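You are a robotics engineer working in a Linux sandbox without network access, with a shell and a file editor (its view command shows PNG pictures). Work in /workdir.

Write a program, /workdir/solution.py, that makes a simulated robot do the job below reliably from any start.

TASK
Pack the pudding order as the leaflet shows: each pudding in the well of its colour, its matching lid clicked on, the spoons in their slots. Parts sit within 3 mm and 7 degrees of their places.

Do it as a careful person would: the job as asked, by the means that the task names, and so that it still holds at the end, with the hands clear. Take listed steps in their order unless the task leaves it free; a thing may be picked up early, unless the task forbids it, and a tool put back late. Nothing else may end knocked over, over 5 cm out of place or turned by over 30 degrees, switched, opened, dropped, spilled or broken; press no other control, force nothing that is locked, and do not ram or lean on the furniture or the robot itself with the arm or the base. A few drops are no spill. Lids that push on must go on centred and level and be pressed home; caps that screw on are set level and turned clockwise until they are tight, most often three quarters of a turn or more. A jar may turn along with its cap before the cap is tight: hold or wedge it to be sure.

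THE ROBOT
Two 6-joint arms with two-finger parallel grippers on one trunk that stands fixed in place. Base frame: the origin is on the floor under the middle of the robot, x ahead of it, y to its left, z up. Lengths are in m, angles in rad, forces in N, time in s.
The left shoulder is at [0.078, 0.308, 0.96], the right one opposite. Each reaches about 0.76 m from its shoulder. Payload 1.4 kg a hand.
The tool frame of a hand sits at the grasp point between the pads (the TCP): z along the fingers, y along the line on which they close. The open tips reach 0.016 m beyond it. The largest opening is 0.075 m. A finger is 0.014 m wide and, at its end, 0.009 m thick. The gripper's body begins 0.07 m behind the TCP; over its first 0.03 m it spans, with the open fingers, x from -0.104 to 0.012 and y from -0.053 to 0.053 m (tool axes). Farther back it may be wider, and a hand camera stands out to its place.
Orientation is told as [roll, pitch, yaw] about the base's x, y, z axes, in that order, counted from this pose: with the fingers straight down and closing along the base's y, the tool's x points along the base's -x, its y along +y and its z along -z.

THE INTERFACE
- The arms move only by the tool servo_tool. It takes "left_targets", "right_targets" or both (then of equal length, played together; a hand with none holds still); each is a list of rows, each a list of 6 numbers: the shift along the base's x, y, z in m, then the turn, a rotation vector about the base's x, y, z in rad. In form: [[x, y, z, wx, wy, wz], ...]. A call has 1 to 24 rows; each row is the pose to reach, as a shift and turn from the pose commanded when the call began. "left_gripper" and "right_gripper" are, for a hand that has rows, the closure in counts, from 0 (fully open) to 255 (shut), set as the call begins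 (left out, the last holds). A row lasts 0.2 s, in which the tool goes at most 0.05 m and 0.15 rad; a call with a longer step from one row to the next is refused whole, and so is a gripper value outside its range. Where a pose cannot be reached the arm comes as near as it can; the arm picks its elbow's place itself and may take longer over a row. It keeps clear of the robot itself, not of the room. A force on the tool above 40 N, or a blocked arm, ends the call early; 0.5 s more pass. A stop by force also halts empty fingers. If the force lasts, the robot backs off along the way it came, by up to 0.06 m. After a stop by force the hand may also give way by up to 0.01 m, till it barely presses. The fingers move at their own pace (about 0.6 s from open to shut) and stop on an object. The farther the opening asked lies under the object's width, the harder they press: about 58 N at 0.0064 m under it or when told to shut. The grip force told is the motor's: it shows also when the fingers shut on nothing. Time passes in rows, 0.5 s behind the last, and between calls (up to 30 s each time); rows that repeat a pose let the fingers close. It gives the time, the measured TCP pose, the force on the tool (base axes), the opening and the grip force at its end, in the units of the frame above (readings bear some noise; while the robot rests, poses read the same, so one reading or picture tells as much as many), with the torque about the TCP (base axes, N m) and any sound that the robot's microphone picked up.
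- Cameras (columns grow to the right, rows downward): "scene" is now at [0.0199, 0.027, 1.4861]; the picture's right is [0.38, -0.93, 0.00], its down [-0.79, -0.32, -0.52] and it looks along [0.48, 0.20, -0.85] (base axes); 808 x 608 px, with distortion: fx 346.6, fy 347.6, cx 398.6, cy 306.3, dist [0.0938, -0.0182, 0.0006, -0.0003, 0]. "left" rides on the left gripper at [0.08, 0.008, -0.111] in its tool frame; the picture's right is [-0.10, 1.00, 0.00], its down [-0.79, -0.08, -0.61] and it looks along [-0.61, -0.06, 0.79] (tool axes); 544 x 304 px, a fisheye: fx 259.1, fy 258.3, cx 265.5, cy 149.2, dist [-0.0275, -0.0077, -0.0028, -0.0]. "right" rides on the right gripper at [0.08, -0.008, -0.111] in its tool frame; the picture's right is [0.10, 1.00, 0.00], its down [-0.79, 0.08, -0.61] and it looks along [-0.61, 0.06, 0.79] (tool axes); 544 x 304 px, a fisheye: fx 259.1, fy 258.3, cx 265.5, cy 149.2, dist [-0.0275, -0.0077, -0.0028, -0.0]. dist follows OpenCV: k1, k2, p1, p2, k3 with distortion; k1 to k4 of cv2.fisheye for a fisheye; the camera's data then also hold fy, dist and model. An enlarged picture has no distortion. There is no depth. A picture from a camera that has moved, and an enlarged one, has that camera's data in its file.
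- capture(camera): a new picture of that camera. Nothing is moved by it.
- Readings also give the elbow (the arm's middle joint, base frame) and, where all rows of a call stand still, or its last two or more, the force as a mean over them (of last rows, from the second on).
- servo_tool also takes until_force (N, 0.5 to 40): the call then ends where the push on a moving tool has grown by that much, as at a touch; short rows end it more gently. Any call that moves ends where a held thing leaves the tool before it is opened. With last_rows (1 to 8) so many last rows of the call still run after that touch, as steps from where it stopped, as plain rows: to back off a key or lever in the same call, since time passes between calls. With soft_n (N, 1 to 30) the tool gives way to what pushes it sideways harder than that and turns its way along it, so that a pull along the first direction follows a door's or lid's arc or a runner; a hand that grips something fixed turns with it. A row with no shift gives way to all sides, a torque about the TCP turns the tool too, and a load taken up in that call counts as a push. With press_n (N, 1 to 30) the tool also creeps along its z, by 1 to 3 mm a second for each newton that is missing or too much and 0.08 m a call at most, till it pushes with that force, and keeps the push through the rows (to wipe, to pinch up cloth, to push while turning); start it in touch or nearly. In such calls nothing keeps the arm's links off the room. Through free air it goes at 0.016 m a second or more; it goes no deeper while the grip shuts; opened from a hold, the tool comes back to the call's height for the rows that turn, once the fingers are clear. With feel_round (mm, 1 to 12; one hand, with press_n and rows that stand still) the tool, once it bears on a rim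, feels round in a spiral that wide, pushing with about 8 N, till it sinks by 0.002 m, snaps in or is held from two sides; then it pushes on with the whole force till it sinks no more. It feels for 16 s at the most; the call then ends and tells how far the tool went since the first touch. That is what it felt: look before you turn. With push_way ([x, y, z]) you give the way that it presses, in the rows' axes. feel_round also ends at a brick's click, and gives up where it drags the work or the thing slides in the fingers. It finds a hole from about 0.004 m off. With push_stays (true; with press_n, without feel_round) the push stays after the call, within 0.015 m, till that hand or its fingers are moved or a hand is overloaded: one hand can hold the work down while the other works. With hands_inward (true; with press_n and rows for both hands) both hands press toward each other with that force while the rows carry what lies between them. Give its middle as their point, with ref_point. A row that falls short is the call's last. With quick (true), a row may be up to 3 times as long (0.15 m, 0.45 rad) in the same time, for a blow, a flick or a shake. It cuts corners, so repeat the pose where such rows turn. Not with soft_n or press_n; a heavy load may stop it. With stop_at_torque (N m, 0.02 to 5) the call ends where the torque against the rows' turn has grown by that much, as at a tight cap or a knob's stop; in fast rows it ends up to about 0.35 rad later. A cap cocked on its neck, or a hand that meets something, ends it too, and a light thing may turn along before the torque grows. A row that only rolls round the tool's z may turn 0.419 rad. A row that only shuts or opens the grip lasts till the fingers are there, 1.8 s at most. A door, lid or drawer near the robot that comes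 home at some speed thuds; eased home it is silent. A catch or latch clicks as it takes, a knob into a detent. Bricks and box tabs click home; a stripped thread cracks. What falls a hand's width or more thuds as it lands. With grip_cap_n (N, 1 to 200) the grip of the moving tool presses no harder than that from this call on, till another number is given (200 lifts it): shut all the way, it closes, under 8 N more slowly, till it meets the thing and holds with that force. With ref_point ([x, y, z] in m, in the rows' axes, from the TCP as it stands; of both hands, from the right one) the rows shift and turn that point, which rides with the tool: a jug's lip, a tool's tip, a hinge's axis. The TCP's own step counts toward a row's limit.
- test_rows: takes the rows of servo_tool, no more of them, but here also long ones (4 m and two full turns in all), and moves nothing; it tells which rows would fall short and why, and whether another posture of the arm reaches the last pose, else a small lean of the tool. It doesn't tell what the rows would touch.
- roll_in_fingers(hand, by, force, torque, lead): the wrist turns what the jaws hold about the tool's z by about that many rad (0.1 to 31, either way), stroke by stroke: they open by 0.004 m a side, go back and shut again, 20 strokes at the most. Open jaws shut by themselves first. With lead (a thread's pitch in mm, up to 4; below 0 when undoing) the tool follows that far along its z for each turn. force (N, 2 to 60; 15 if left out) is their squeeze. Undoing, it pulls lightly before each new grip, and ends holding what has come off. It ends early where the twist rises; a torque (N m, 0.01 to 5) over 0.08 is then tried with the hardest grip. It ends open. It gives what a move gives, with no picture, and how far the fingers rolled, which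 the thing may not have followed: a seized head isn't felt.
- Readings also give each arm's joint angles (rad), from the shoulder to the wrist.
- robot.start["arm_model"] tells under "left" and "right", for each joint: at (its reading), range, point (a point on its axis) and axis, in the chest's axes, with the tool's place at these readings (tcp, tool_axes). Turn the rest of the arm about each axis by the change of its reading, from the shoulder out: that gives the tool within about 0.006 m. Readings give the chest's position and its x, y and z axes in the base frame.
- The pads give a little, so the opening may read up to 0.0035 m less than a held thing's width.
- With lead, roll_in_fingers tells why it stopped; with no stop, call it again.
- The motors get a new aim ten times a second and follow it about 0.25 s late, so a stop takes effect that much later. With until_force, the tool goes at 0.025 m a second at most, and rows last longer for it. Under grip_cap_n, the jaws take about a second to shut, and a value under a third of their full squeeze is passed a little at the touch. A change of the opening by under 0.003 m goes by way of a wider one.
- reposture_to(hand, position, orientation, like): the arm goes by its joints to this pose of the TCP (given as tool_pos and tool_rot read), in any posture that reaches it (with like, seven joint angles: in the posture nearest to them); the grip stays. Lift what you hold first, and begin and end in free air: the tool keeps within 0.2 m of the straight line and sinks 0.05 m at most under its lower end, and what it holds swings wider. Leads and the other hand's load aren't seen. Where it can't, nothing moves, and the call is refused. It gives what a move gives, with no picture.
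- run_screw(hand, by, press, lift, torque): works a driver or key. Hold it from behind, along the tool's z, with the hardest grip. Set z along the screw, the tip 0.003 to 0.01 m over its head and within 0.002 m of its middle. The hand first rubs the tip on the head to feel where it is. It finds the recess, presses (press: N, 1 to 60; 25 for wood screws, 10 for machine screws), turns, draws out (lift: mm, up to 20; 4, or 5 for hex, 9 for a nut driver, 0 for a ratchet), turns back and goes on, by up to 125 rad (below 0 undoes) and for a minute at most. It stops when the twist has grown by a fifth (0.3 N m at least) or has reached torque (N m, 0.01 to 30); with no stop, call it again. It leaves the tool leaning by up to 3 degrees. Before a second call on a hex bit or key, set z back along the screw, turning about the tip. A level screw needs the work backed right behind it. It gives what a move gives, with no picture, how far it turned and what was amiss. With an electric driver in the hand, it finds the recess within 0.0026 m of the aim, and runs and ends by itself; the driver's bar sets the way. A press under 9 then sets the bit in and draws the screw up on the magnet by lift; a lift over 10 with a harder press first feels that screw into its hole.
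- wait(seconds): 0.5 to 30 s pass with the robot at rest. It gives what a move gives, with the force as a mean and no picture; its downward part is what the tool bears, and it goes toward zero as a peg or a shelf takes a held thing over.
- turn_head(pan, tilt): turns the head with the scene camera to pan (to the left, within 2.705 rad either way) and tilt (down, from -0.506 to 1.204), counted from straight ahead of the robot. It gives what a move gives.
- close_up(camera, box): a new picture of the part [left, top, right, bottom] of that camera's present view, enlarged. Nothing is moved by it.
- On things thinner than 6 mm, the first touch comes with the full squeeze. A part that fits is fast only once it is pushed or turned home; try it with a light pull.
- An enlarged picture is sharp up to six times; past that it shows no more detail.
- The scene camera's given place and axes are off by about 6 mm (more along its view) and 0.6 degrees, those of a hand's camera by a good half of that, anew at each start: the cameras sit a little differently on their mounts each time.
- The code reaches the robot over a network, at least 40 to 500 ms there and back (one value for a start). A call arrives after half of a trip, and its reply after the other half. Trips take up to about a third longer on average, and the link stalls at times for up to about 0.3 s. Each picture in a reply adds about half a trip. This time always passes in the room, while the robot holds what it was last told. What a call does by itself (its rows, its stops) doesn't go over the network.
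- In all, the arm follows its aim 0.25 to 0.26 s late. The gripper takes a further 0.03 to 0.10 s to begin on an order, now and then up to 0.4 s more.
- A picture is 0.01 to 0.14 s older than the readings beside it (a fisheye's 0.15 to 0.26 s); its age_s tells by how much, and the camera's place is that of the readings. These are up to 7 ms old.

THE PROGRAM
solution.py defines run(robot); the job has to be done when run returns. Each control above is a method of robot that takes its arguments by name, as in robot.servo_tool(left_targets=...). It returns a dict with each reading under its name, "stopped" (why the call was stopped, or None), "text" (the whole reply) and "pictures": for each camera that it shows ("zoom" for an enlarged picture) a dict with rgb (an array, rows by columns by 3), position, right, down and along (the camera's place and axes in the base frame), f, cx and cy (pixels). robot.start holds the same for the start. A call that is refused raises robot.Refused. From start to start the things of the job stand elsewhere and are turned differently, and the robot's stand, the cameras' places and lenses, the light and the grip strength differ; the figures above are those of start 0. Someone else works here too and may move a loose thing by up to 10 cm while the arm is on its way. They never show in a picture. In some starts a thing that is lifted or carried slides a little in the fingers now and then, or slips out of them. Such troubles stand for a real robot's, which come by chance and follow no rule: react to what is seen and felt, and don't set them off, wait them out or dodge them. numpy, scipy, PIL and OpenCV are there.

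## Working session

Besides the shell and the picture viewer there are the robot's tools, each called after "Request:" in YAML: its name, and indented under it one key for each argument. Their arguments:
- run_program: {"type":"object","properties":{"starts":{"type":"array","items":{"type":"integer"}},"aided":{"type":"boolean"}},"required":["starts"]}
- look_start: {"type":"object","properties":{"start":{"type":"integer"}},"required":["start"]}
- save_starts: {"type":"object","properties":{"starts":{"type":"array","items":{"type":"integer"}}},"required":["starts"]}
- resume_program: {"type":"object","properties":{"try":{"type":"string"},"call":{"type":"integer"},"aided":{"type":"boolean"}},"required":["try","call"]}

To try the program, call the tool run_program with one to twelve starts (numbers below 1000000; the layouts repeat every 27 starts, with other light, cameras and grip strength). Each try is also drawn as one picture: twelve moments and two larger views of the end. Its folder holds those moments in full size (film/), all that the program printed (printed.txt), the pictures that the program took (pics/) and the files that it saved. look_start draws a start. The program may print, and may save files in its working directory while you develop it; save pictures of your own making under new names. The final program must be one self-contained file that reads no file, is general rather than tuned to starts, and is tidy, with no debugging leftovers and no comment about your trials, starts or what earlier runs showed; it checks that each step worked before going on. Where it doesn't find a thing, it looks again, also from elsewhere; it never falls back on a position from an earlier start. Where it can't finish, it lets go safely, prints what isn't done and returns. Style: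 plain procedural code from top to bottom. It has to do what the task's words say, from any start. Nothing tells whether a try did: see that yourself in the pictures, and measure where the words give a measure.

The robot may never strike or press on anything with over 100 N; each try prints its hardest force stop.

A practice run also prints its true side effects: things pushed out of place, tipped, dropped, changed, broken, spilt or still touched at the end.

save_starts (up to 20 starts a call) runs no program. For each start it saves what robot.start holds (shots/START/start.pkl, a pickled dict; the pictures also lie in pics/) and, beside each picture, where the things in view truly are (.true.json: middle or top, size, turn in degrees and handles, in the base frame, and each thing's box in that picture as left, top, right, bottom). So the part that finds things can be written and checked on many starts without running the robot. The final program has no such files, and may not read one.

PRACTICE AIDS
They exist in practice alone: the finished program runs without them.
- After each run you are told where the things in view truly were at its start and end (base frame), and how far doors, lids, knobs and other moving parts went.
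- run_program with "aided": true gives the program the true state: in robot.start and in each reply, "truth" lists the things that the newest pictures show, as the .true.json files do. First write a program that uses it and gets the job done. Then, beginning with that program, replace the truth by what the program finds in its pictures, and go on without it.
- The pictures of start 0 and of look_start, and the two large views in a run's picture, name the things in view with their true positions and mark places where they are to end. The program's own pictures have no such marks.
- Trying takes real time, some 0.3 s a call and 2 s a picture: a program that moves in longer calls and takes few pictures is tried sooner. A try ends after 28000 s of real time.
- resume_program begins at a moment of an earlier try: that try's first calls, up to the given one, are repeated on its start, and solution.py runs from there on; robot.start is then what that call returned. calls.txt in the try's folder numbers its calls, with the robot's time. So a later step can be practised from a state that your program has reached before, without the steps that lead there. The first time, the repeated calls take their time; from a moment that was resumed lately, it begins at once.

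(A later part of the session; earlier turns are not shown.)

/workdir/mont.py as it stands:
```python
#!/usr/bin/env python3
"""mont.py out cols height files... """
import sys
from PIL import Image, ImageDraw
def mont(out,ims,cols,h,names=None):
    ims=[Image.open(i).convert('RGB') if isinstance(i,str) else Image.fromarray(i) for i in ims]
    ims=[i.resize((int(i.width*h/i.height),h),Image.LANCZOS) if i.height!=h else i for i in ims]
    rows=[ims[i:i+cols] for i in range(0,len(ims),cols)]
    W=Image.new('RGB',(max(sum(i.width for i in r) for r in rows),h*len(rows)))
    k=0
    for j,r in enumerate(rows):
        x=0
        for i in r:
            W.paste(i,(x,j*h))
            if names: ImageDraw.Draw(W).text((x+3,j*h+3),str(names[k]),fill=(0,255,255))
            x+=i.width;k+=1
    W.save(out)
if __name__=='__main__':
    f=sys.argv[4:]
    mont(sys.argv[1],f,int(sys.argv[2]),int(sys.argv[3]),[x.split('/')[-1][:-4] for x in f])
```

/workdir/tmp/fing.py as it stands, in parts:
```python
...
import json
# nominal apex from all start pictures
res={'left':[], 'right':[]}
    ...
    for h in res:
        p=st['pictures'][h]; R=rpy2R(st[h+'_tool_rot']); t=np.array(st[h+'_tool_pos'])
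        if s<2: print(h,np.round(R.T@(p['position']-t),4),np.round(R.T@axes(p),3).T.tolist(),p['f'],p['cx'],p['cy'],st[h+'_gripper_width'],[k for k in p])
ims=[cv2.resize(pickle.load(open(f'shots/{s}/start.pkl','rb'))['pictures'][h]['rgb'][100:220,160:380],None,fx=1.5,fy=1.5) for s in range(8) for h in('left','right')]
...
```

View /workdir/tmp/a.png

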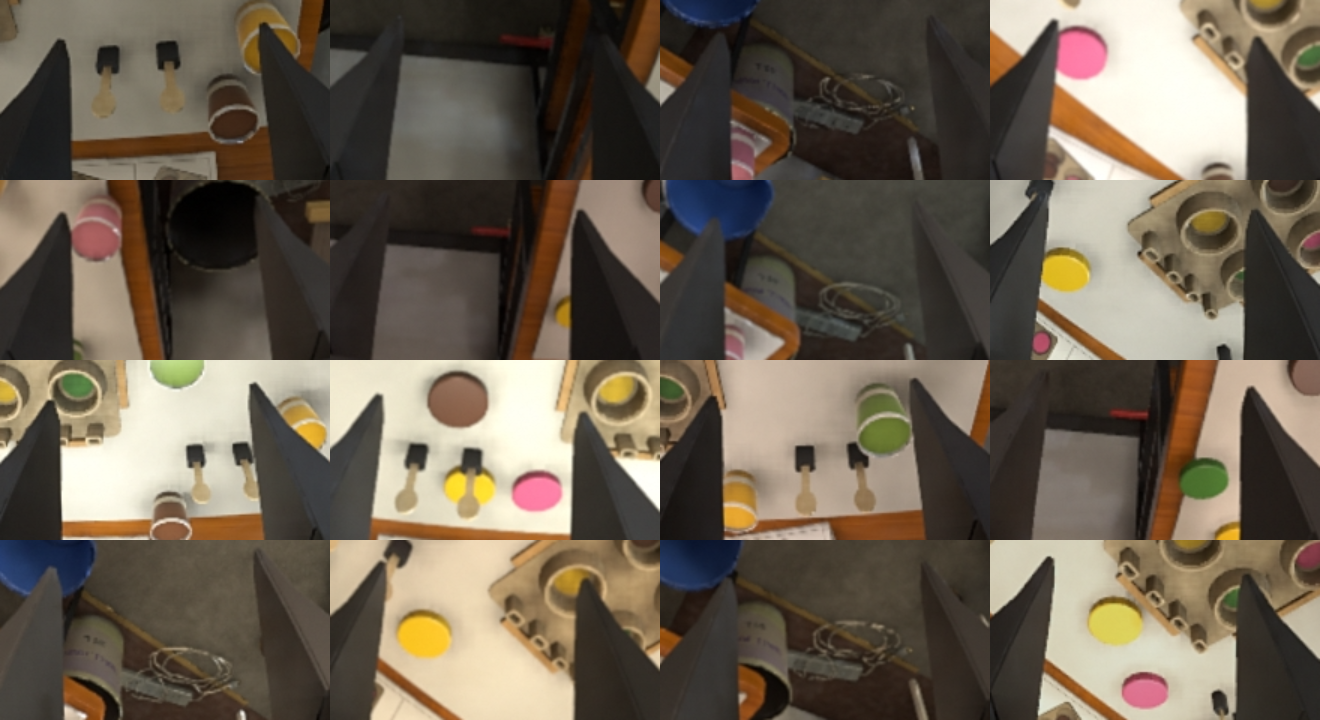

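```bash
cd /workdir; mkdir -p old; cp src/*.py old/; rm src/20_plan.py
cat > src/10_head.py <<'EOF'
"""Pack the pudding order in the leaflet's order: spoons, back puddings, front puddings, lids.

Every part is located by fitting a model of its edges to close-up pictures. The same fits tell how far
each hand truly is from its readings, so all goals are worked out as true poses (4x4 matrices in the
base frame) and turned into readings only when an arm moves. Things are named by pairs such as
("cup", "mango"), and world["poses"] holds the pose of each thing whose place is known.
"""
import functools
import itertools

import cv2
import numpy as np
from scipy.spatial.transform import Rotation

# The kit, in metres. A part's frame has its origin in the middle of its foot and z up. Places are given
# in the carrier's frame, whose x points from the wells to the spoon slots.
BOARD_Z = 0.748
BOARD_X, BOARD_Y = (-0.155, 0.265), (-0.38, 0.38)
LEAFLET_X = 0.30
FLOOR = 0.004
WELLS = {"matcha": (0.0255, 0.046), "mango": (0.0255, -0.046), "cocoa": (-0.0625, -0.046), "berry": (-0.0625, 0.046)}
SLOTS = [(0.0874, y) for y in (0.06, 0.02, -0.02, -0.06)]
STANDS = [(0.13, y) for y in (0.24, 0.18, -0.18, -0.24)]
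HEIGHT = {"cup": 0.060, "lid": 0.014, "spoon": 0.095, "well": 0.028, "slot": 0.032, "stand": 0.028, "plate": 0.009}
LID_SEAT = 0.049
PARTS = ("spoon", "cup", "lid")
CARRIER = ("plate", "well", "slot")
PLATE = ("plate", "carrier")

# Solid shapes as stacks of rounded blocks: half length, half width, corner radius, bore, bottom, top.
BLOCKS = {"cup": [(0, 0, 0.023, 0, 0, 0.02), (0, 0, 0.025, 0, 0.02, 0.045), (0, 0, 0.027, 0, 0.045, 0.06)],
          "lid": [(0, 0, 0.03, 0, 0, 0.014)],
          "spoon": [(0, 0.003, 0.0015, 0, 0, 0.066), (0, 0.0095, 0.0015, 0, 0.066, 0.095)],
          "well": [(0, 0, 0.031, 0.0245, 0, 0.028)],
          "slot": [(0.0035, 0.0068, 0.003, 0, 0, 0.032)],
          "stand": [(0.0045, 0.0078, 0.003, 0, 0, 0.028)],
          "plate": [(0.115, 0.103, 0, 0, 0, 0.009)],
          "deck": [(0.16, 0.43, 0, 0, 0, 0.895)],
          "hand": [(0.012, 0.053, 0, 0, -0.25, -0.06)]}

# Colours as the logarithm of red, green and blue over those of the board.
COLOURS = {("cup", "matcha"): (-0.52, -0.30, -0.97), ("cup", "mango"): (0.06, -0.16, -1.22),
           ("cup", "berry"): (-0.08, -0.49, -0.33), ("cup", "cocoa"): (-0.55, -0.91, -1.16),
           ("lid", "matcha"): (-0.84, -0.35, -1.01), ("lid", "mango"): (0.09, -0.10, -1.09),
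           ("lid", "berry"): (0.10, -0.61, -0.26), ("lid", "cocoa"): (-0.70, -0.98, -1.08),
           ("well", "matcha"): (-1.03, -0.69, -1.15), ("well", "mango"): (-0.22, -0.40, -1.25),
           ("well", "berry"): (-0.37, -1.00, -0.72), ("well", "cocoa"): (-1.01, -1.24, -1.34),
           PLATE: (-0.19, -0.28, -0.44)}

# The arm: link lengths, the wrist's place in the tool frame, and the joints' ranges.
ARMS = ("left", "right")
ARM_BASE = {"left": np.array([0.06, 0.3, 0.96]), "right": np.array([0.06, -0.3, 0.96])}
SHOULDER_OUT, UPPER_ARM, FOREARM, WRIST_LINK = 0.02, 0.264, 0.2522, 0.074
WRIST_IN_TOOL = np.array([-0.044, 0.0, -0.166])
JOINT_LOW = np.array([-2.5, -1.536, 0.035, -1.536, -1.536, -2.059])
JOINT_HIGH = np.array([2.5, 2.059, 3.054, 1.536, 1.536, 2.059])
FULL_OPENING = 0.075
POINTING_DOWN = np.diag([-1.0, 1.0, -1.0])
UP = np.array([0.0, 0.0, 1.0])


# ---------------------------------------------------------------- poses

def turn(vector):
    return Rotation.from_rotvec(vector).as_matrix()


def turn_vector(matrix):
    return Rotation.from_matrix(matrix).as_rotvec()


def length(vectors):
    return np.linalg.norm(vectors, axis=-1)


def unit(vectors):
    return vectors / (length(vectors)[..., None] + 1e-12)


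def wrapped(angle):
    return (angle + np.pi) % (2 * np.pi) - np.pi


def pose_of(position=(0, 0, 0), axes=np.eye(3)):
    pose = np.eye(4)
    pose[:3, :3], pose[:3, 3] = axes, position
    return pose


def spin(angle):
    return pose_of(axes=turn(UP * angle))


def inverse(pose):
    return pose_of(-pose[:3, 3] @ pose[:3, :3], pose[:3, :3].T)


def placed(pose, points):
    return np.asarray(points) @ pose[:3, :3].T + pose[:3, 3]


def seen_from(pose, points):
    return (points - pose[:3, 3]) @ pose[:3, :3]


def shifted(poses, shift):
    poses = poses.copy()
    poses[..., :3, 3] += shift
    return poses


def nudged(poses, twists):
    """The poses after a shift and a turn about their own origins, both in base axes."""
    poses = shifted(poses, twists[..., :3])
    poses[..., :3, :3] = turn(twists[..., 3:]) @ poses[..., :3, :3]
    return poses


def twist_between(start, end):
    return np.r_[end[:3, 3] - start[:3, 3], turn_vector(end[:3, :3] @ start[:3, :3].T)]


def heading(pose):
    return np.arctan2(-pose[0, 1], pose[1, 1])


def lean(pose):
    return np.arccos(np.clip(pose[2, 2], -1, 1))


def tool_axes(yaw, tilt):
    """Fingers down, then tilted forward about the line on which they close, then turned about the vertical."""
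    return turn(UP * yaw) @ turn([0, -tilt, 0]) @ POINTING_DOWN


def named(poses, *kinds):
    return [name for name in poses if name[0] in kinds]


def middle(poses, name):
    return placed(poses[name], UP * HEIGHT.get(name[0], 0) / 2)


def on_carrier(poses, place, height=0.0):
    return poses[PLATE] @ pose_of([*place, height])


EOF
cat > src/20_shapes.py <<'EOF'
# ---------------------------------------------------------------- shapes
# An edge sample is a row of five vectors: its point, its direction, a normal that must face the camera and
# one that must not for it to show, and its cue: how the colour on its left differs from that on its right.

TOP, BOTTOM, OUTSIDE, INSIDE, CHAMFER, ANY = (0, 1), (0, -1), (1, 0), (-1, 0), (0.6, 0.8), (0, 0)
BRIGHTER = np.ones(3)
BIRCH = np.array([0.7, 0.3, -0.65])


def outline(radius, half_x=0.0, half_y=0.0, count=64):
    angles = (np.arange(count) + 0.5) * 2 * np.pi / count
    circle = np.c_[np.cos(angles), np.sin(angles)]
    return np.sign(circle) * (half_x, half_y) + radius * circle


def line_edges(starts, ends, facing, averted, cue):
    counts = np.maximum(1, np.round(length(ends - starts) / 0.002)).astype(int)
    shares = np.concatenate([(np.arange(count) + 0.5) / count for count in counts])[:, None]
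    rows = np.stack(np.broadcast_arrays(starts, ends - starts, facing, averted, unit(cue)), 1).repeat(counts, 0)
    rows[:, 0] += shares * rows[:, 1]
    rows[:, 1] = unit(rows[:, 1])
    return rows


def rim_edges(points, height, facing, averted, cue):
    """A level, counter-clockwise rim. Its normals are given by their outward and upward parts."""
    starts = np.c_[points, np.full(len(points), height)]
    ends = np.roll(starts, -1, 0)
    out = unit(np.cross(ends - starts, UP))
    return line_edges(starts, ends, facing[0] * out + facing[1] * UP, averted[0] * out + averted[1] * UP, cue)


def side_edges(lower, low, upper, high, cue):
    """The silhouettes of a wall between two rims."""
    starts, ends = np.c_[lower, np.full(len(lower), low)], np.c_[upper, np.full(len(upper), high)]
    after = unit(np.cross(np.roll(starts, -1, 0) - starts, ends - starts))
    before = np.roll(after, 1, 0)
    return np.vstack([line_edges(starts, ends, before, after, cue), line_edges(starts, ends, after, before, -cue)])


def slab_edges(points, low, high, cue):
    return np.vstack([rim_edges(points, high, TOP, OUTSIDE, cue), rim_edges(points, high, OUTSIDE, TOP, -cue),
                      rim_edges(points, low, OUTSIDE, BOTTOM, cue), rim_edges(points, low, BOTTOM, OUTSIDE, -cue),
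                      side_edges(points, low, points, high, cue)])


def cup_edges(tint):
    def wall(height):
        return outline(0.0214 + 0.075 * height)

    return np.vstack([rim_edges(outline(0.0256), 0.056, INSIDE, ANY, tint),
                      rim_edges(outline(0.0255), 0.060, TOP, INSIDE, tint),
                      rim_edges(outline(0.0272), 0.0565, OUTSIDE, ANY, -tint),
                      rim_edges(wall(0.0196), 0.0196, OUTSIDE, ANY, tint),
                      rim_edges(wall(0.010), 0.010, OUTSIDE, ANY, -tint),
                      rim_edges(wall(0), 0, OUTSIDE, BOTTOM, tint),
                      side_edges(wall(0.022), 0.022, wall(0.054), 0.054, tint)])


def lid_edges(tint):
    skirt = outline(0.03)
    return np.vstack([rim_edges(outline(0.028), 0.014, TOP, CHAMFER, tint),
                      rim_edges(skirt, 0.0125, CHAMFER, OUTSIDE, tint),
                      rim_edges(skirt, 0.0125, OUTSIDE, ANY, BRIGHTER),
                      rim_edges(skirt, 0, OUTSIDE, BOTTOM, tint),
                      side_edges(skirt, 0.001, skirt, 0.012, tint)])


def spoon_edges():
    tip, bowl = np.linspace(np.pi, 2 * np.pi, 9), np.linspace(-1.15, np.pi + 1.15, 33)
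    shape = np.vstack([np.c_[0.0045 * np.cos(tip), 0.0045 + 0.0045 * np.sin(tip)],
                       np.c_[0.011 * np.cos(bowl), 0.079 + 0.016 * np.sin(bowl)]])
    edges = slab_edges(shape, -0.0015, 0.0015, BIRCH)
    edges[:, :4] = np.roll(edges[:, :4], 1, 2)
    return edges


def finger_edges(side):
    """The outline of a fingertip as the hand's camera sees it; the origin is on the pad."""
    corners = np.array([(-0.02, 0, -0.001), (-0.006, 0, 0.0168), (0.006, 0, 0.017), (0.006, 0.0023, 0.017),
                        (0.006, 0.0069, -0.008), (0.006, 0.0126, -0.022)]) * (1, side, 1)
    return line_edges(corners[:-1], corners[1:], np.array([1.0, 0, -1]), 0 * UP, side * BRIGHTER)


@functools.cache
def edges_of(name):
    kind, label = name
    tint = np.array(COLOURS.get(name, (0, 0, 0)), float)
    tint -= 0.8 * tint.mean()
    if kind == "cup":
        return cup_edges(tint)
    if kind == "lid":
        return lid_edges(tint)
    if kind == "spoon":
        return spoon_edges()
    if kind == "finger":
        return finger_edges(label[1])
    if kind == "stand":
        return slab_edges(outline(0.003, 0.0045, 0.00775, 16), 0, 0.028, -BRIGHTER)
    if kind == "well":
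        return np.vstack([rim_edges(outline(0.030), 0.0282, TOP, ANY, BRIGHTER),
                          rim_edges(outline(0.0245), 0.0252, (-0.65, 0.76), ANY, -BRIGHTER),
                          rim_edges(outline(0.0179, count=32), 0.0045, TOP, ANY, tint)])
    if kind == "slot":
        return np.vstack([rim_edges(outline(0.003, 0.00335, 0.0067, 8), 0.032, TOP, ANY, BRIGHTER),
                          rim_edges(outline(0.001, 0.0026, 0.00605, 4), 0.031, TOP, ANY, -BRIGHTER)])
    edges = rim_edges(outline(0.012, 0.0903, 0.0777, 24), 0.0045, TOP, ANY, 0 * BRIGHTER)
    return edges[(np.abs(edges[:, 0, :2]) > (0.068, 0.056)).all(1)]


def distance_to(kind, points):
    """The distance of points, given in a thing's own frame, from that thing; negative inside it."""
    x, y, z = np.moveaxis(points, -1, 0)
    nearest = np.inf
    for half_x, half_y, radius, bore, bottom, top in BLOCKS[kind]:
        along, across = np.abs(x) - half_x, np.abs(y) - half_y
        beside = np.hypot(np.maximum(along, 0), np.maximum(across, 0)) + np.minimum(np.maximum(along, across), 0)
        beside = np.maximum(beside - radius, bore - beside) if bore else beside - radius
        above = np.maximum(z - top, bottom - z)
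        gap = np.hypot(np.maximum(beside, 0), np.maximum(above, 0)) + np.minimum(np.maximum(beside, above), 0)
        nearest = np.minimum(nearest, gap)
    return nearest


def blocks_view(name, points):
    """Which of these points, given in a thing's own frame, lie inside it."""
    if name[0] != "finger":
        return distance_to(name[0], points) < 0
    x, y, z = np.moveaxis(points * (1, name[1][1], 1), -1, 0)
    return ((z < 0.019) & (z > -0.07) & (x < 0.008) & (x > np.minimum(z - 0.025, 2 * z))
            & (y > -0.0015) & (y < np.maximum(0.0075 - 0.18 * z, 0.005 - 0.45 * z)))


EOF
cat > src/30_see.py <<'EOF'
# ---------------------------------------------------------------- pictures

def camera_pose(picture):
    axes = np.array([picture["right"], picture["down"], picture["along"]]).T
    return pose_of(picture["position"], turn(turn_vector(axes)))


def close_up(robot, world, camera, points):
    """An enlarged picture that takes in these points, as far as the camera can see them."""
    lens, name = robot.start["pictures"][camera], ("camera", camera)
    size, centre = np.array(lens["rgb"].shape[1::-1]), np.array([lens["cx"], lens["cy"]])
    local = seen_from(world["poses"][name], points)
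    flat = np.clip(local[:, :2] / np.maximum(local[:, 2:], 0.01), -1.4, 1.4)

    def raw_pixels(spots):
        radius = length(spots)
        bent = np.arctan(radius) if lens["model"] == "fisheye" else radius
        bent = bent * (1 + lens["dist"][0] * bent ** 2 + lens["dist"][1] * bent ** 4)
        return centre + lens["f"] * unit(spots) * bent[:, None]

    low, high = flat.min(0), flat.max(0)
    aim, half = (low + high) / 2, np.maximum((high - low) / 2, 0.1)
    if camera != "scene":
        # A hand's close-up is a square as wide as its box, so a wider box also sees farther up and down.
        aim[1] = np.clip(aim[1], -0.5, 0.5)
        half = np.array([max(half[0], aim[1] - low[1], high[1] - aim[1]), 0.08])
    corners = raw_pixels(aim + half * np.array([(-1, -1), (1, -1), (1, 1), (-1, 1)]))
    box = np.r_[np.clip(corners.min(0), 0, size - 24), np.clip(corners.max(0), 24, size)]
    picture = robot.close_up(camera=camera, box=box.round().astype(int).tolist())["pictures"]["zoom"]
    return {"camera": name, "given": camera_pose(picture), "f": picture["f"],
            "centre": np.array([picture["cx"], picture["cy"]]),
            "image": cv2.GaussianBlur(picture["rgb"].astype(np.float32) + 8, (0, 0), 0.8)}


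def ball(centre, radius):
    return centre + radius * np.vstack([np.eye(3), -np.eye(3)])


def project(poses, view, points):
    local = seen_from(poses[view["camera"]], points)
    return view["f"] * local[..., :2] / np.maximum(local[..., 2:], 1e-3) + view["centre"]


def in_picture(view, pixels, border=4):
    return ((pixels > border) & (pixels < np.array(view["image"].shape[1::-1]) - 1 - border)).all(-1)


def colours_at(view, pixels):
    pixels = pixels.astype(np.float32)
    return cv2.remap(view["image"], pixels[..., 0], pixels[..., 1], cv2.INTER_LINEAR, borderMode=cv2.BORDER_REPLICATE)


def unobstructed(poses, view, points, owner=None):
    """Which points no known thing hides from the camera."""
    rays = unit(poses[view["camera"]][:3, 3] - points)
    steps = np.arange(0.004, 0.14, 0.0025)[:, None] * (1.5 if view["camera"][1] == "scene" else 1)
    free = np.ones(len(points), bool)
    for name in named(poses, *PARTS, "well", "slot", "stand", "finger"):
        if name == owner and name[0] != "well":
            continue
        offsets = middle(poses, name) - points
        radius = {"finger": 0.12, "slot": 0.021, "stand": 0.02, "well": 0.036}.get(name[0], 0.048)
        near = free & (length(offsets - rays * np.clip((offsets * rays).sum(1), 0, 0.2)[:, None]) < radius)
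        if near.any():
            free[near] = ~blocks_view(name, seen_from(poses[name], points[near, None] + steps * rays[near, None])).any(1)
    return free


def visible_edges(poses, view, name):
    edges = edges_of(name)
    to_camera = seen_from(poses[name], poses[view["camera"]][:3, 3]) - edges[:, 0]
    edges = edges[((edges[:, 2] * to_camera).sum(1) > 0) & ((edges[:, 3] * to_camera).sum(1) <= 0)
                  & (np.abs((edges[:, 1] * unit(to_camera)).sum(1)) < 0.97)]
    edges = edges[in_picture(view, project(poses, view, placed(poses[name], edges[:, 0])))]
    return edges[unobstructed(poses, view, placed(poses[name], edges[:, 0]), name)]


def edges_in_picture(poses, view, name, edges):
    """The pixels of edge samples, and the unit normals that point to their left."""
    pixels = project(poses, view, placed(poses[name], edges[:, 0]))
    along = unit(project(poses, view, placed(poses[name], edges[:, 0] + 1e-4 * edges[:, 1])) - pixels)
    return pixels, along[:, ::-1] * (1, -1)


def contrast(steps, cues):
    """How well colour steps (samples, ..., 3) answer the samples' cues; any step answers a zero cue."""
    strength = np.einsum("n...c,nc->n...", steps, cues)
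    uncued = ~cues.any(1)
    strength[uncued] = length(steps[uncued])
    return strength


# ---------------------------------------------------------------- fitting
# A mover is a group of things that may be off together, by about so much along and about a frame's axes.
# A match ties edge samples of one thing to the pixels where one view shows them.

def mover(names, frame, shift, tilt):
    return {"names": list(names), "frame": frame, "sigma": np.r_[np.ones(3) * shift, np.ones(3) * tilt],
            "moved": np.zeros(6)}


def on_board_mover(poses, names, shift, yaw=1e-4):
    return mover(names, pose_of(middle(poses, names[0])), (shift, shift, 0.0002), (0.002, 0.002, yaw))


def nearest_edges(poses, view, name, edges, reach):
    """Match each sample to the best edge that lies within so many pixels of it."""
    pixels, normals = edges_in_picture(poses, view, name, edges)
    offsets = np.arange(-reach - 1, reach + 1.01, 0.5)
    line = pixels[:, None] + offsets[:, None] * normals[:, None]
    profile = sum(colours_at(view, line + slide * normals[:, None, ::-1] * (1, -1)) for slide in (-1.5, 0, 1.5))
    strength = contrast((profile[:, 2:] - profile[:, :-2]) / profile.mean(1, keepdims=True), edges[:, 4])
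    before, here, after, offsets = strength[:, :-2], strength[:, 1:-1], strength[:, 2:], offsets[2:-2]
    merit = np.where((here >= before) & (here > after) & (here > 0.015), np.sqrt(np.abs(here)), 0)
    best = np.arange(len(edges)), (merit * np.exp(-(offsets / reach) ** 2)).argmax(1)
    bend = np.minimum(before[best] - 2 * here[best] + after[best], -1e-6)
    offset = offsets[best[1]] + 0.25 * (before[best] - after[best]) / bend
    found = merit[best] > 0
    return {"view": view, "name": name, "points": edges[found, 0], "normals": normals[found], "offsets": offset[found],
            "pixels": (pixels + offset[:, None] * normals)[found]}


def swept_edges(poses, view, names, span):
    """Match these things' edges as one pattern, which may lie up to span away across the line of sight."""
    shown = {name: visible_edges(poses, view, name) for name in names}
    stride = 1 + sum(map(len, shown.values())) // 220
    shown = {name: edges[::stride] for name, edges in shown.items() if len(edges)}
    if not shown:
        return []
    points = np.vstack([placed(poses[name], edges[:, 0]) for name, edges in shown.items()])
    cues = np.vstack([edges[:, 4] for edges in shown.values()]).astype(np.float32)

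    # Look at the pattern square on, at one pixel a millimetre.
    eye = poses[view["camera"]]
    sight = unit(seen_from(eye, points)).mean(0)
    distance = np.median(length(points - eye[:3, 3]))
    aimed = turn(unit(np.cross(UP, sight)) * np.arccos(unit(sight)[2]))
    frontal = {"camera": "frontal", "f": 1000 * distance, "centre": np.zeros(2)}
    posed = {**poses, "frontal": eye @ pose_of(axes=aimed)}
    spots, normals = map(np.vstack, zip(*(edges_in_picture(posed, frontal, *item) for item in shown.items())))

    def original(pixels):
        rays = np.dstack([pixels, np.full(pixels.shape[:2], frontal["f"])]) @ aimed.T
        return view["f"] * rays[..., :2] / np.maximum(rays[..., 2:], 1) + view["centre"]

    steps = int(1000 * span)
    spots = np.clip(spots, -400, 400)
    corner = np.floor(1.2 * spots.min(0).clip(max=0) - steps - 0.2 * np.abs(spots).max() - 2)
    size = 1.2 * spots.max(0).clip(min=0) + steps + 0.2 * np.abs(spots).max() + 3 - corner
    grid = np.dstack(np.meshgrid(np.arange(size[0]), np.arange(size[1]))) + corner
    smooth = {"image": cv2.GaussianBlur(view["image"], (0, 0), 0.5 * view["f"] / frontal["f"])}
    image = cv2.GaussianBlur(np.log(colours_at(smooth, original(grid))), (0, 0), 0.8)
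    slopes = [np.lib.stride_tricks.sliding_window_view(slope, (2 * steps + 1, 2 * steps + 1), (0, 1))
              for slope in np.gradient(image, axis=(1, 0))]
    shifts = np.arange(-steps, steps + 1)
    likely = 1 - 0.2 * (shifts ** 2 + shifts[:, None] ** 2) / steps ** 2

    # A wide pattern is also tried a little turned, nearer and farther.
    extent = np.sqrt((spots ** 2).sum(1).mean())
    count = min(2, int(extent * span / distance / 3))
    variants = np.arange(-count, count + 1) * 0.2 * span / distance / max(count, 1)
    best = (-np.inf,)
    for roll, scale in itertools.product(2 * variants, 1 + variants):
        tried = scale * spots @ turn(UP * roll)[:2, :2]
        columns, rows = np.clip(np.round(tried - corner - steps).astype(int), 0, np.array(slopes[0].shape[1::-1]) - 1).T
        across = sum(slope[rows, columns] * normal[:, None, None, None]
                     for slope, normal in zip(slopes, normals.T.astype(np.float32)))
        score = np.tanh(contrast(np.moveaxis(across, 1, -1), cues) / 0.04).mean(0) * likely
        row, column = np.unravel_index(score.argmax(), score.shape)
        best = max(best, (score.max(), (tried + (shifts[column], shifts[row])).tolist()))
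    targets = np.split(original(np.array([best[1]]))[0], np.cumsum([len(edges) for edges in shown.values()]))
    return [{"view": view, "name": name, "points": edges[:, 0], "pixels": pixels, "normals": np.tile(way, (len(edges), 1))}
            for (name, edges), pixels in zip(shown.items(), targets) for way in np.eye(2)]


def settle_matches(poses, movers, matches, tolerance, noise):
    """Move the movers, as little as their sigmas suggest, so that the matches agree."""
    sigma = np.concatenate([one["sigma"] for one in movers])
    for _ in range(3):
        normal, pull = np.diag(sigma ** -2.0), -np.concatenate([one["moved"] for one in movers]) / sigma ** 2
        for match in matches:
            view, normals = match["view"], match["normals"]
            points = placed(poses[match["name"]], match["points"])
            local = seen_from(poses[view["camera"]], points)
            errors = ((project(poses, view, points) - match["pixels"]) * normals).sum(1)
            slopes = view["f"] / local[:, 2:] * np.c_[normals, -(normals * local[:, :2]).sum(1) / local[:, 2]]
            slopes = slopes @ poses[view["camera"]][:3, :3].T
            jacobian = np.zeros((len(points), len(movers), 6))
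            for number, one in enumerate(movers):
                sign = (match["name"] in one["names"]) - (view["camera"] in one["names"])
                if sign:
                    axes, origin = one["frame"][:3, :3], one["frame"][:3, 3]
                    jacobian[:, number] = sign * np.c_[slopes @ axes, np.cross(points - origin, slopes) @ axes]
            jacobian = jacobian.reshape(len(points), len(sigma))
            weights = noise ** -2.0 / (1 + (errors / tolerance) ** 2)
            normal += jacobian.T @ (jacobian * weights[:, None])
            pull -= jacobian.T @ (errors * weights)
        for one, step in zip(movers, np.linalg.solve(normal, pull).reshape(-1, 6)):
            frame = one["frame"] @ pose_of(step[:3], turn(step[3:]))
            for name in one["names"]:
                poses[name] = frame @ inverse(one["frame"]) @ poses[name]
            one["frame"], one["moved"] = frame, one["moved"] + step


def fit(poses, views, names, movers, sweeps=()):
    """Fit these things to the views. Each sweep (view, names, span) first finds some of them roughly.
    Gives the new poses and, for each view and thing, how many edge samples should show and how many do."""
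    poses, rough = dict(poses), []
    for view, group, span in sweeps:
        rough = [match for match in rough if match["view"] is not view or match["name"] not in group]
        rough += swept_edges(poses, view, group, span)
        settle_matches(poses, movers, rough, np.inf, 6.0)
    for reaches in ((9, 7, 5), (4, 3, 2.5, 2.5)):
        shown = [(view, name, visible_edges(poses, view, name)) for view in views for name in names]
        shown = [item for item in shown if len(item[2])]
        for reach in reaches:
            settle_matches(poses, movers, [nearest_edges(poses, *item, reach) for item in shown], reach / 4, 2.0)
    support = {(view["camera"][1], name): np.zeros(2) for view in views for name in names}
    for view, name, edges in shown:
        offsets = nearest_edges(poses, view, name, edges, 3)["offsets"]
        support[view["camera"][1], name] += len(edges), (np.abs(offsets) < 1.3).sum()
    return poses, support


def backing(support, camera, names):
    """The share of these things' edge samples that a camera confirmed; small samples count for less."""
    expected, confirmed = sum((support.get((camera, name), 0) for name in names), np.zeros(2))
    return confirmed / max(expected, 0.5 * expected + 12)


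EOF
cat > dev.py <<'EOF'
"""offline helpers"""
import glob, pickle, json, sys, time
import numpy as np, cv2
from mont import mont
exec(compile(''.join(open(f).read() for f in sorted(glob.glob('src/*.py'))),'all','exec'))
def as_view(p,cam):
    return {"camera":("camera",cam),"given":camera_pose(p),"f":p["f"],"centre":np.array([p["cx"],p["cy"]]),"image":cv2.GaussianBlur(p["rgb"].astype(np.float32)+8,(0,0),0.8),"rgb":p["rgb"]}
def undist(p,cam,f,size,aim=(0,0)):
    c=np.array(size)/2-f*np.array(aim); x,y=np.meshgrid((np.arange(size[0])-c[0])/f,(np.arange(size[1])-c[1])/f); r=np.hypot(x,y)+1e-9
    b=np.arctan(r) if p['model']=='fisheye' else r; b=b*(1+p['dist'][0]*b*b+p['dist'][1]*b**4)
    im=cv2.remap(p['rgb'],(p['cx']+p['f']*x/r*b).astype('f4'),(p['cy']+p['fy']*y/r*b).astype('f4'),cv2.INTER_CUBIC)
    return as_view({**p,'rgb':im,'f':f,'cx':c[0],'cy':c[1]},cam)
def overlay(poses,view,names,k=2):
    im=cv2.resize(view['rgb'] if 'rgb' in view else np.clip(view['image']-8,0,255).astype('u1'),None,fx=k,fy=k,interpolation=cv2.INTER_CUBIC)
    for n in names:
        e=visible_edges(poses,view,n)
        if not len(e): continue
        px,_=edges_in_picture(poses,view,n,e); m=nearest_edges(poses,view,n,e,3); good={tuple(q) for q,o in zip(m['points'],m['offsets']) if abs(o)<1.3}
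        for u,q in zip(px,e[:,0]): cv2.circle(im,tuple(np.round((u+.5)*k-.5).astype(int).tolist()),1,(0,255,255) if tuple(q) in good else (255,0,0),-1)
    return im
def read_pose(r,a): return pose_of(r[a+'_tool_pos'],Rotation.from_euler('xyz',r[a+'_tool_rot']).as_matrix()@POINTING_DOWN)
EOF
cat > tmp/t1.py <<'EOF'
import sys; sys.path.insert(0,'.')
from dev import *
out={'left':[],'right':[]}; ims=[]
for s in range(40):
    st=pickle.load(open(f'shots/{s}/start.pkl','rb'))
    for h in out:
        v=undist(st['pictures'][h],h,400,(400,200),(0,0.05)); T=read_pose(st,h); w=st[h+'_gripper_width']
        P={v['camera']:v['given']}; F=[('finger',(h,k)) for k in(1,-1)]
        for n in F: P[n]=T@pose_of([0,n[1][1]*0.0375,0])
        m=mover([v['camera']],T@pose_of((inverse(T)@v['given'])[:3,3]),0.004,0.006); t=time.time()
        Q,su=fit(P,[v],F,[m],[(v,F,0.012)]); b=backing(su,h,F)
        tip=seen_from(T,placed(v['given']@inverse(Q[v['camera']]),placed(T,[0.006,0,0.017])))-[0.006,0,0.017]
        if b>0.8: out[h].append(np.r_[tip*1000,np.degrees(m['moved'][3:])])
        if s in(2,4,5): ims.append(overlay(Q,v,F)); print(s,h,round(b,2),np.round(tip*1000,1),time.time()-t)
for h in out: print(h,len(out[h]),np.mean(out[h],0).round(2),np.std(out[h],0).round(2))
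mont('tmp/a.png',ims,2,400)
EOF
export OMP_NUM_THREADS=1 OPENBLAS_NUM_THREADS=1; python3 tmp/t1.py
```

```text
2 left 0.42 [-7.9 -0.8  0.1] 0.10774016380310059
2 right 0.58 [-3.6 -0.2  6.8] 0.08362245559692383
4 left 0.97 [-0.3 -2.7 -4.1] 0.09491944313049316
4 right 0.91 [-2.9 -2.4 -7.9] 0.08786559104919434
5 left 0.99 [ 0.9 -1.8 -2. ] 0.08014845848083496
5 right 0.59 [1.7 0.1 2.9] 0.07806992530822754
left 26 [ 0.09 -0.9  -2.36 -0.02 -0.07 -0.01] [3.08 2.   2.84 0.09 0.04 0.07]
right 20 [ 0.55  0.22 -2.17 -0.   -0.07  0.01] [2.62 2.46 2.78 0.07 0.05 0.08]
```

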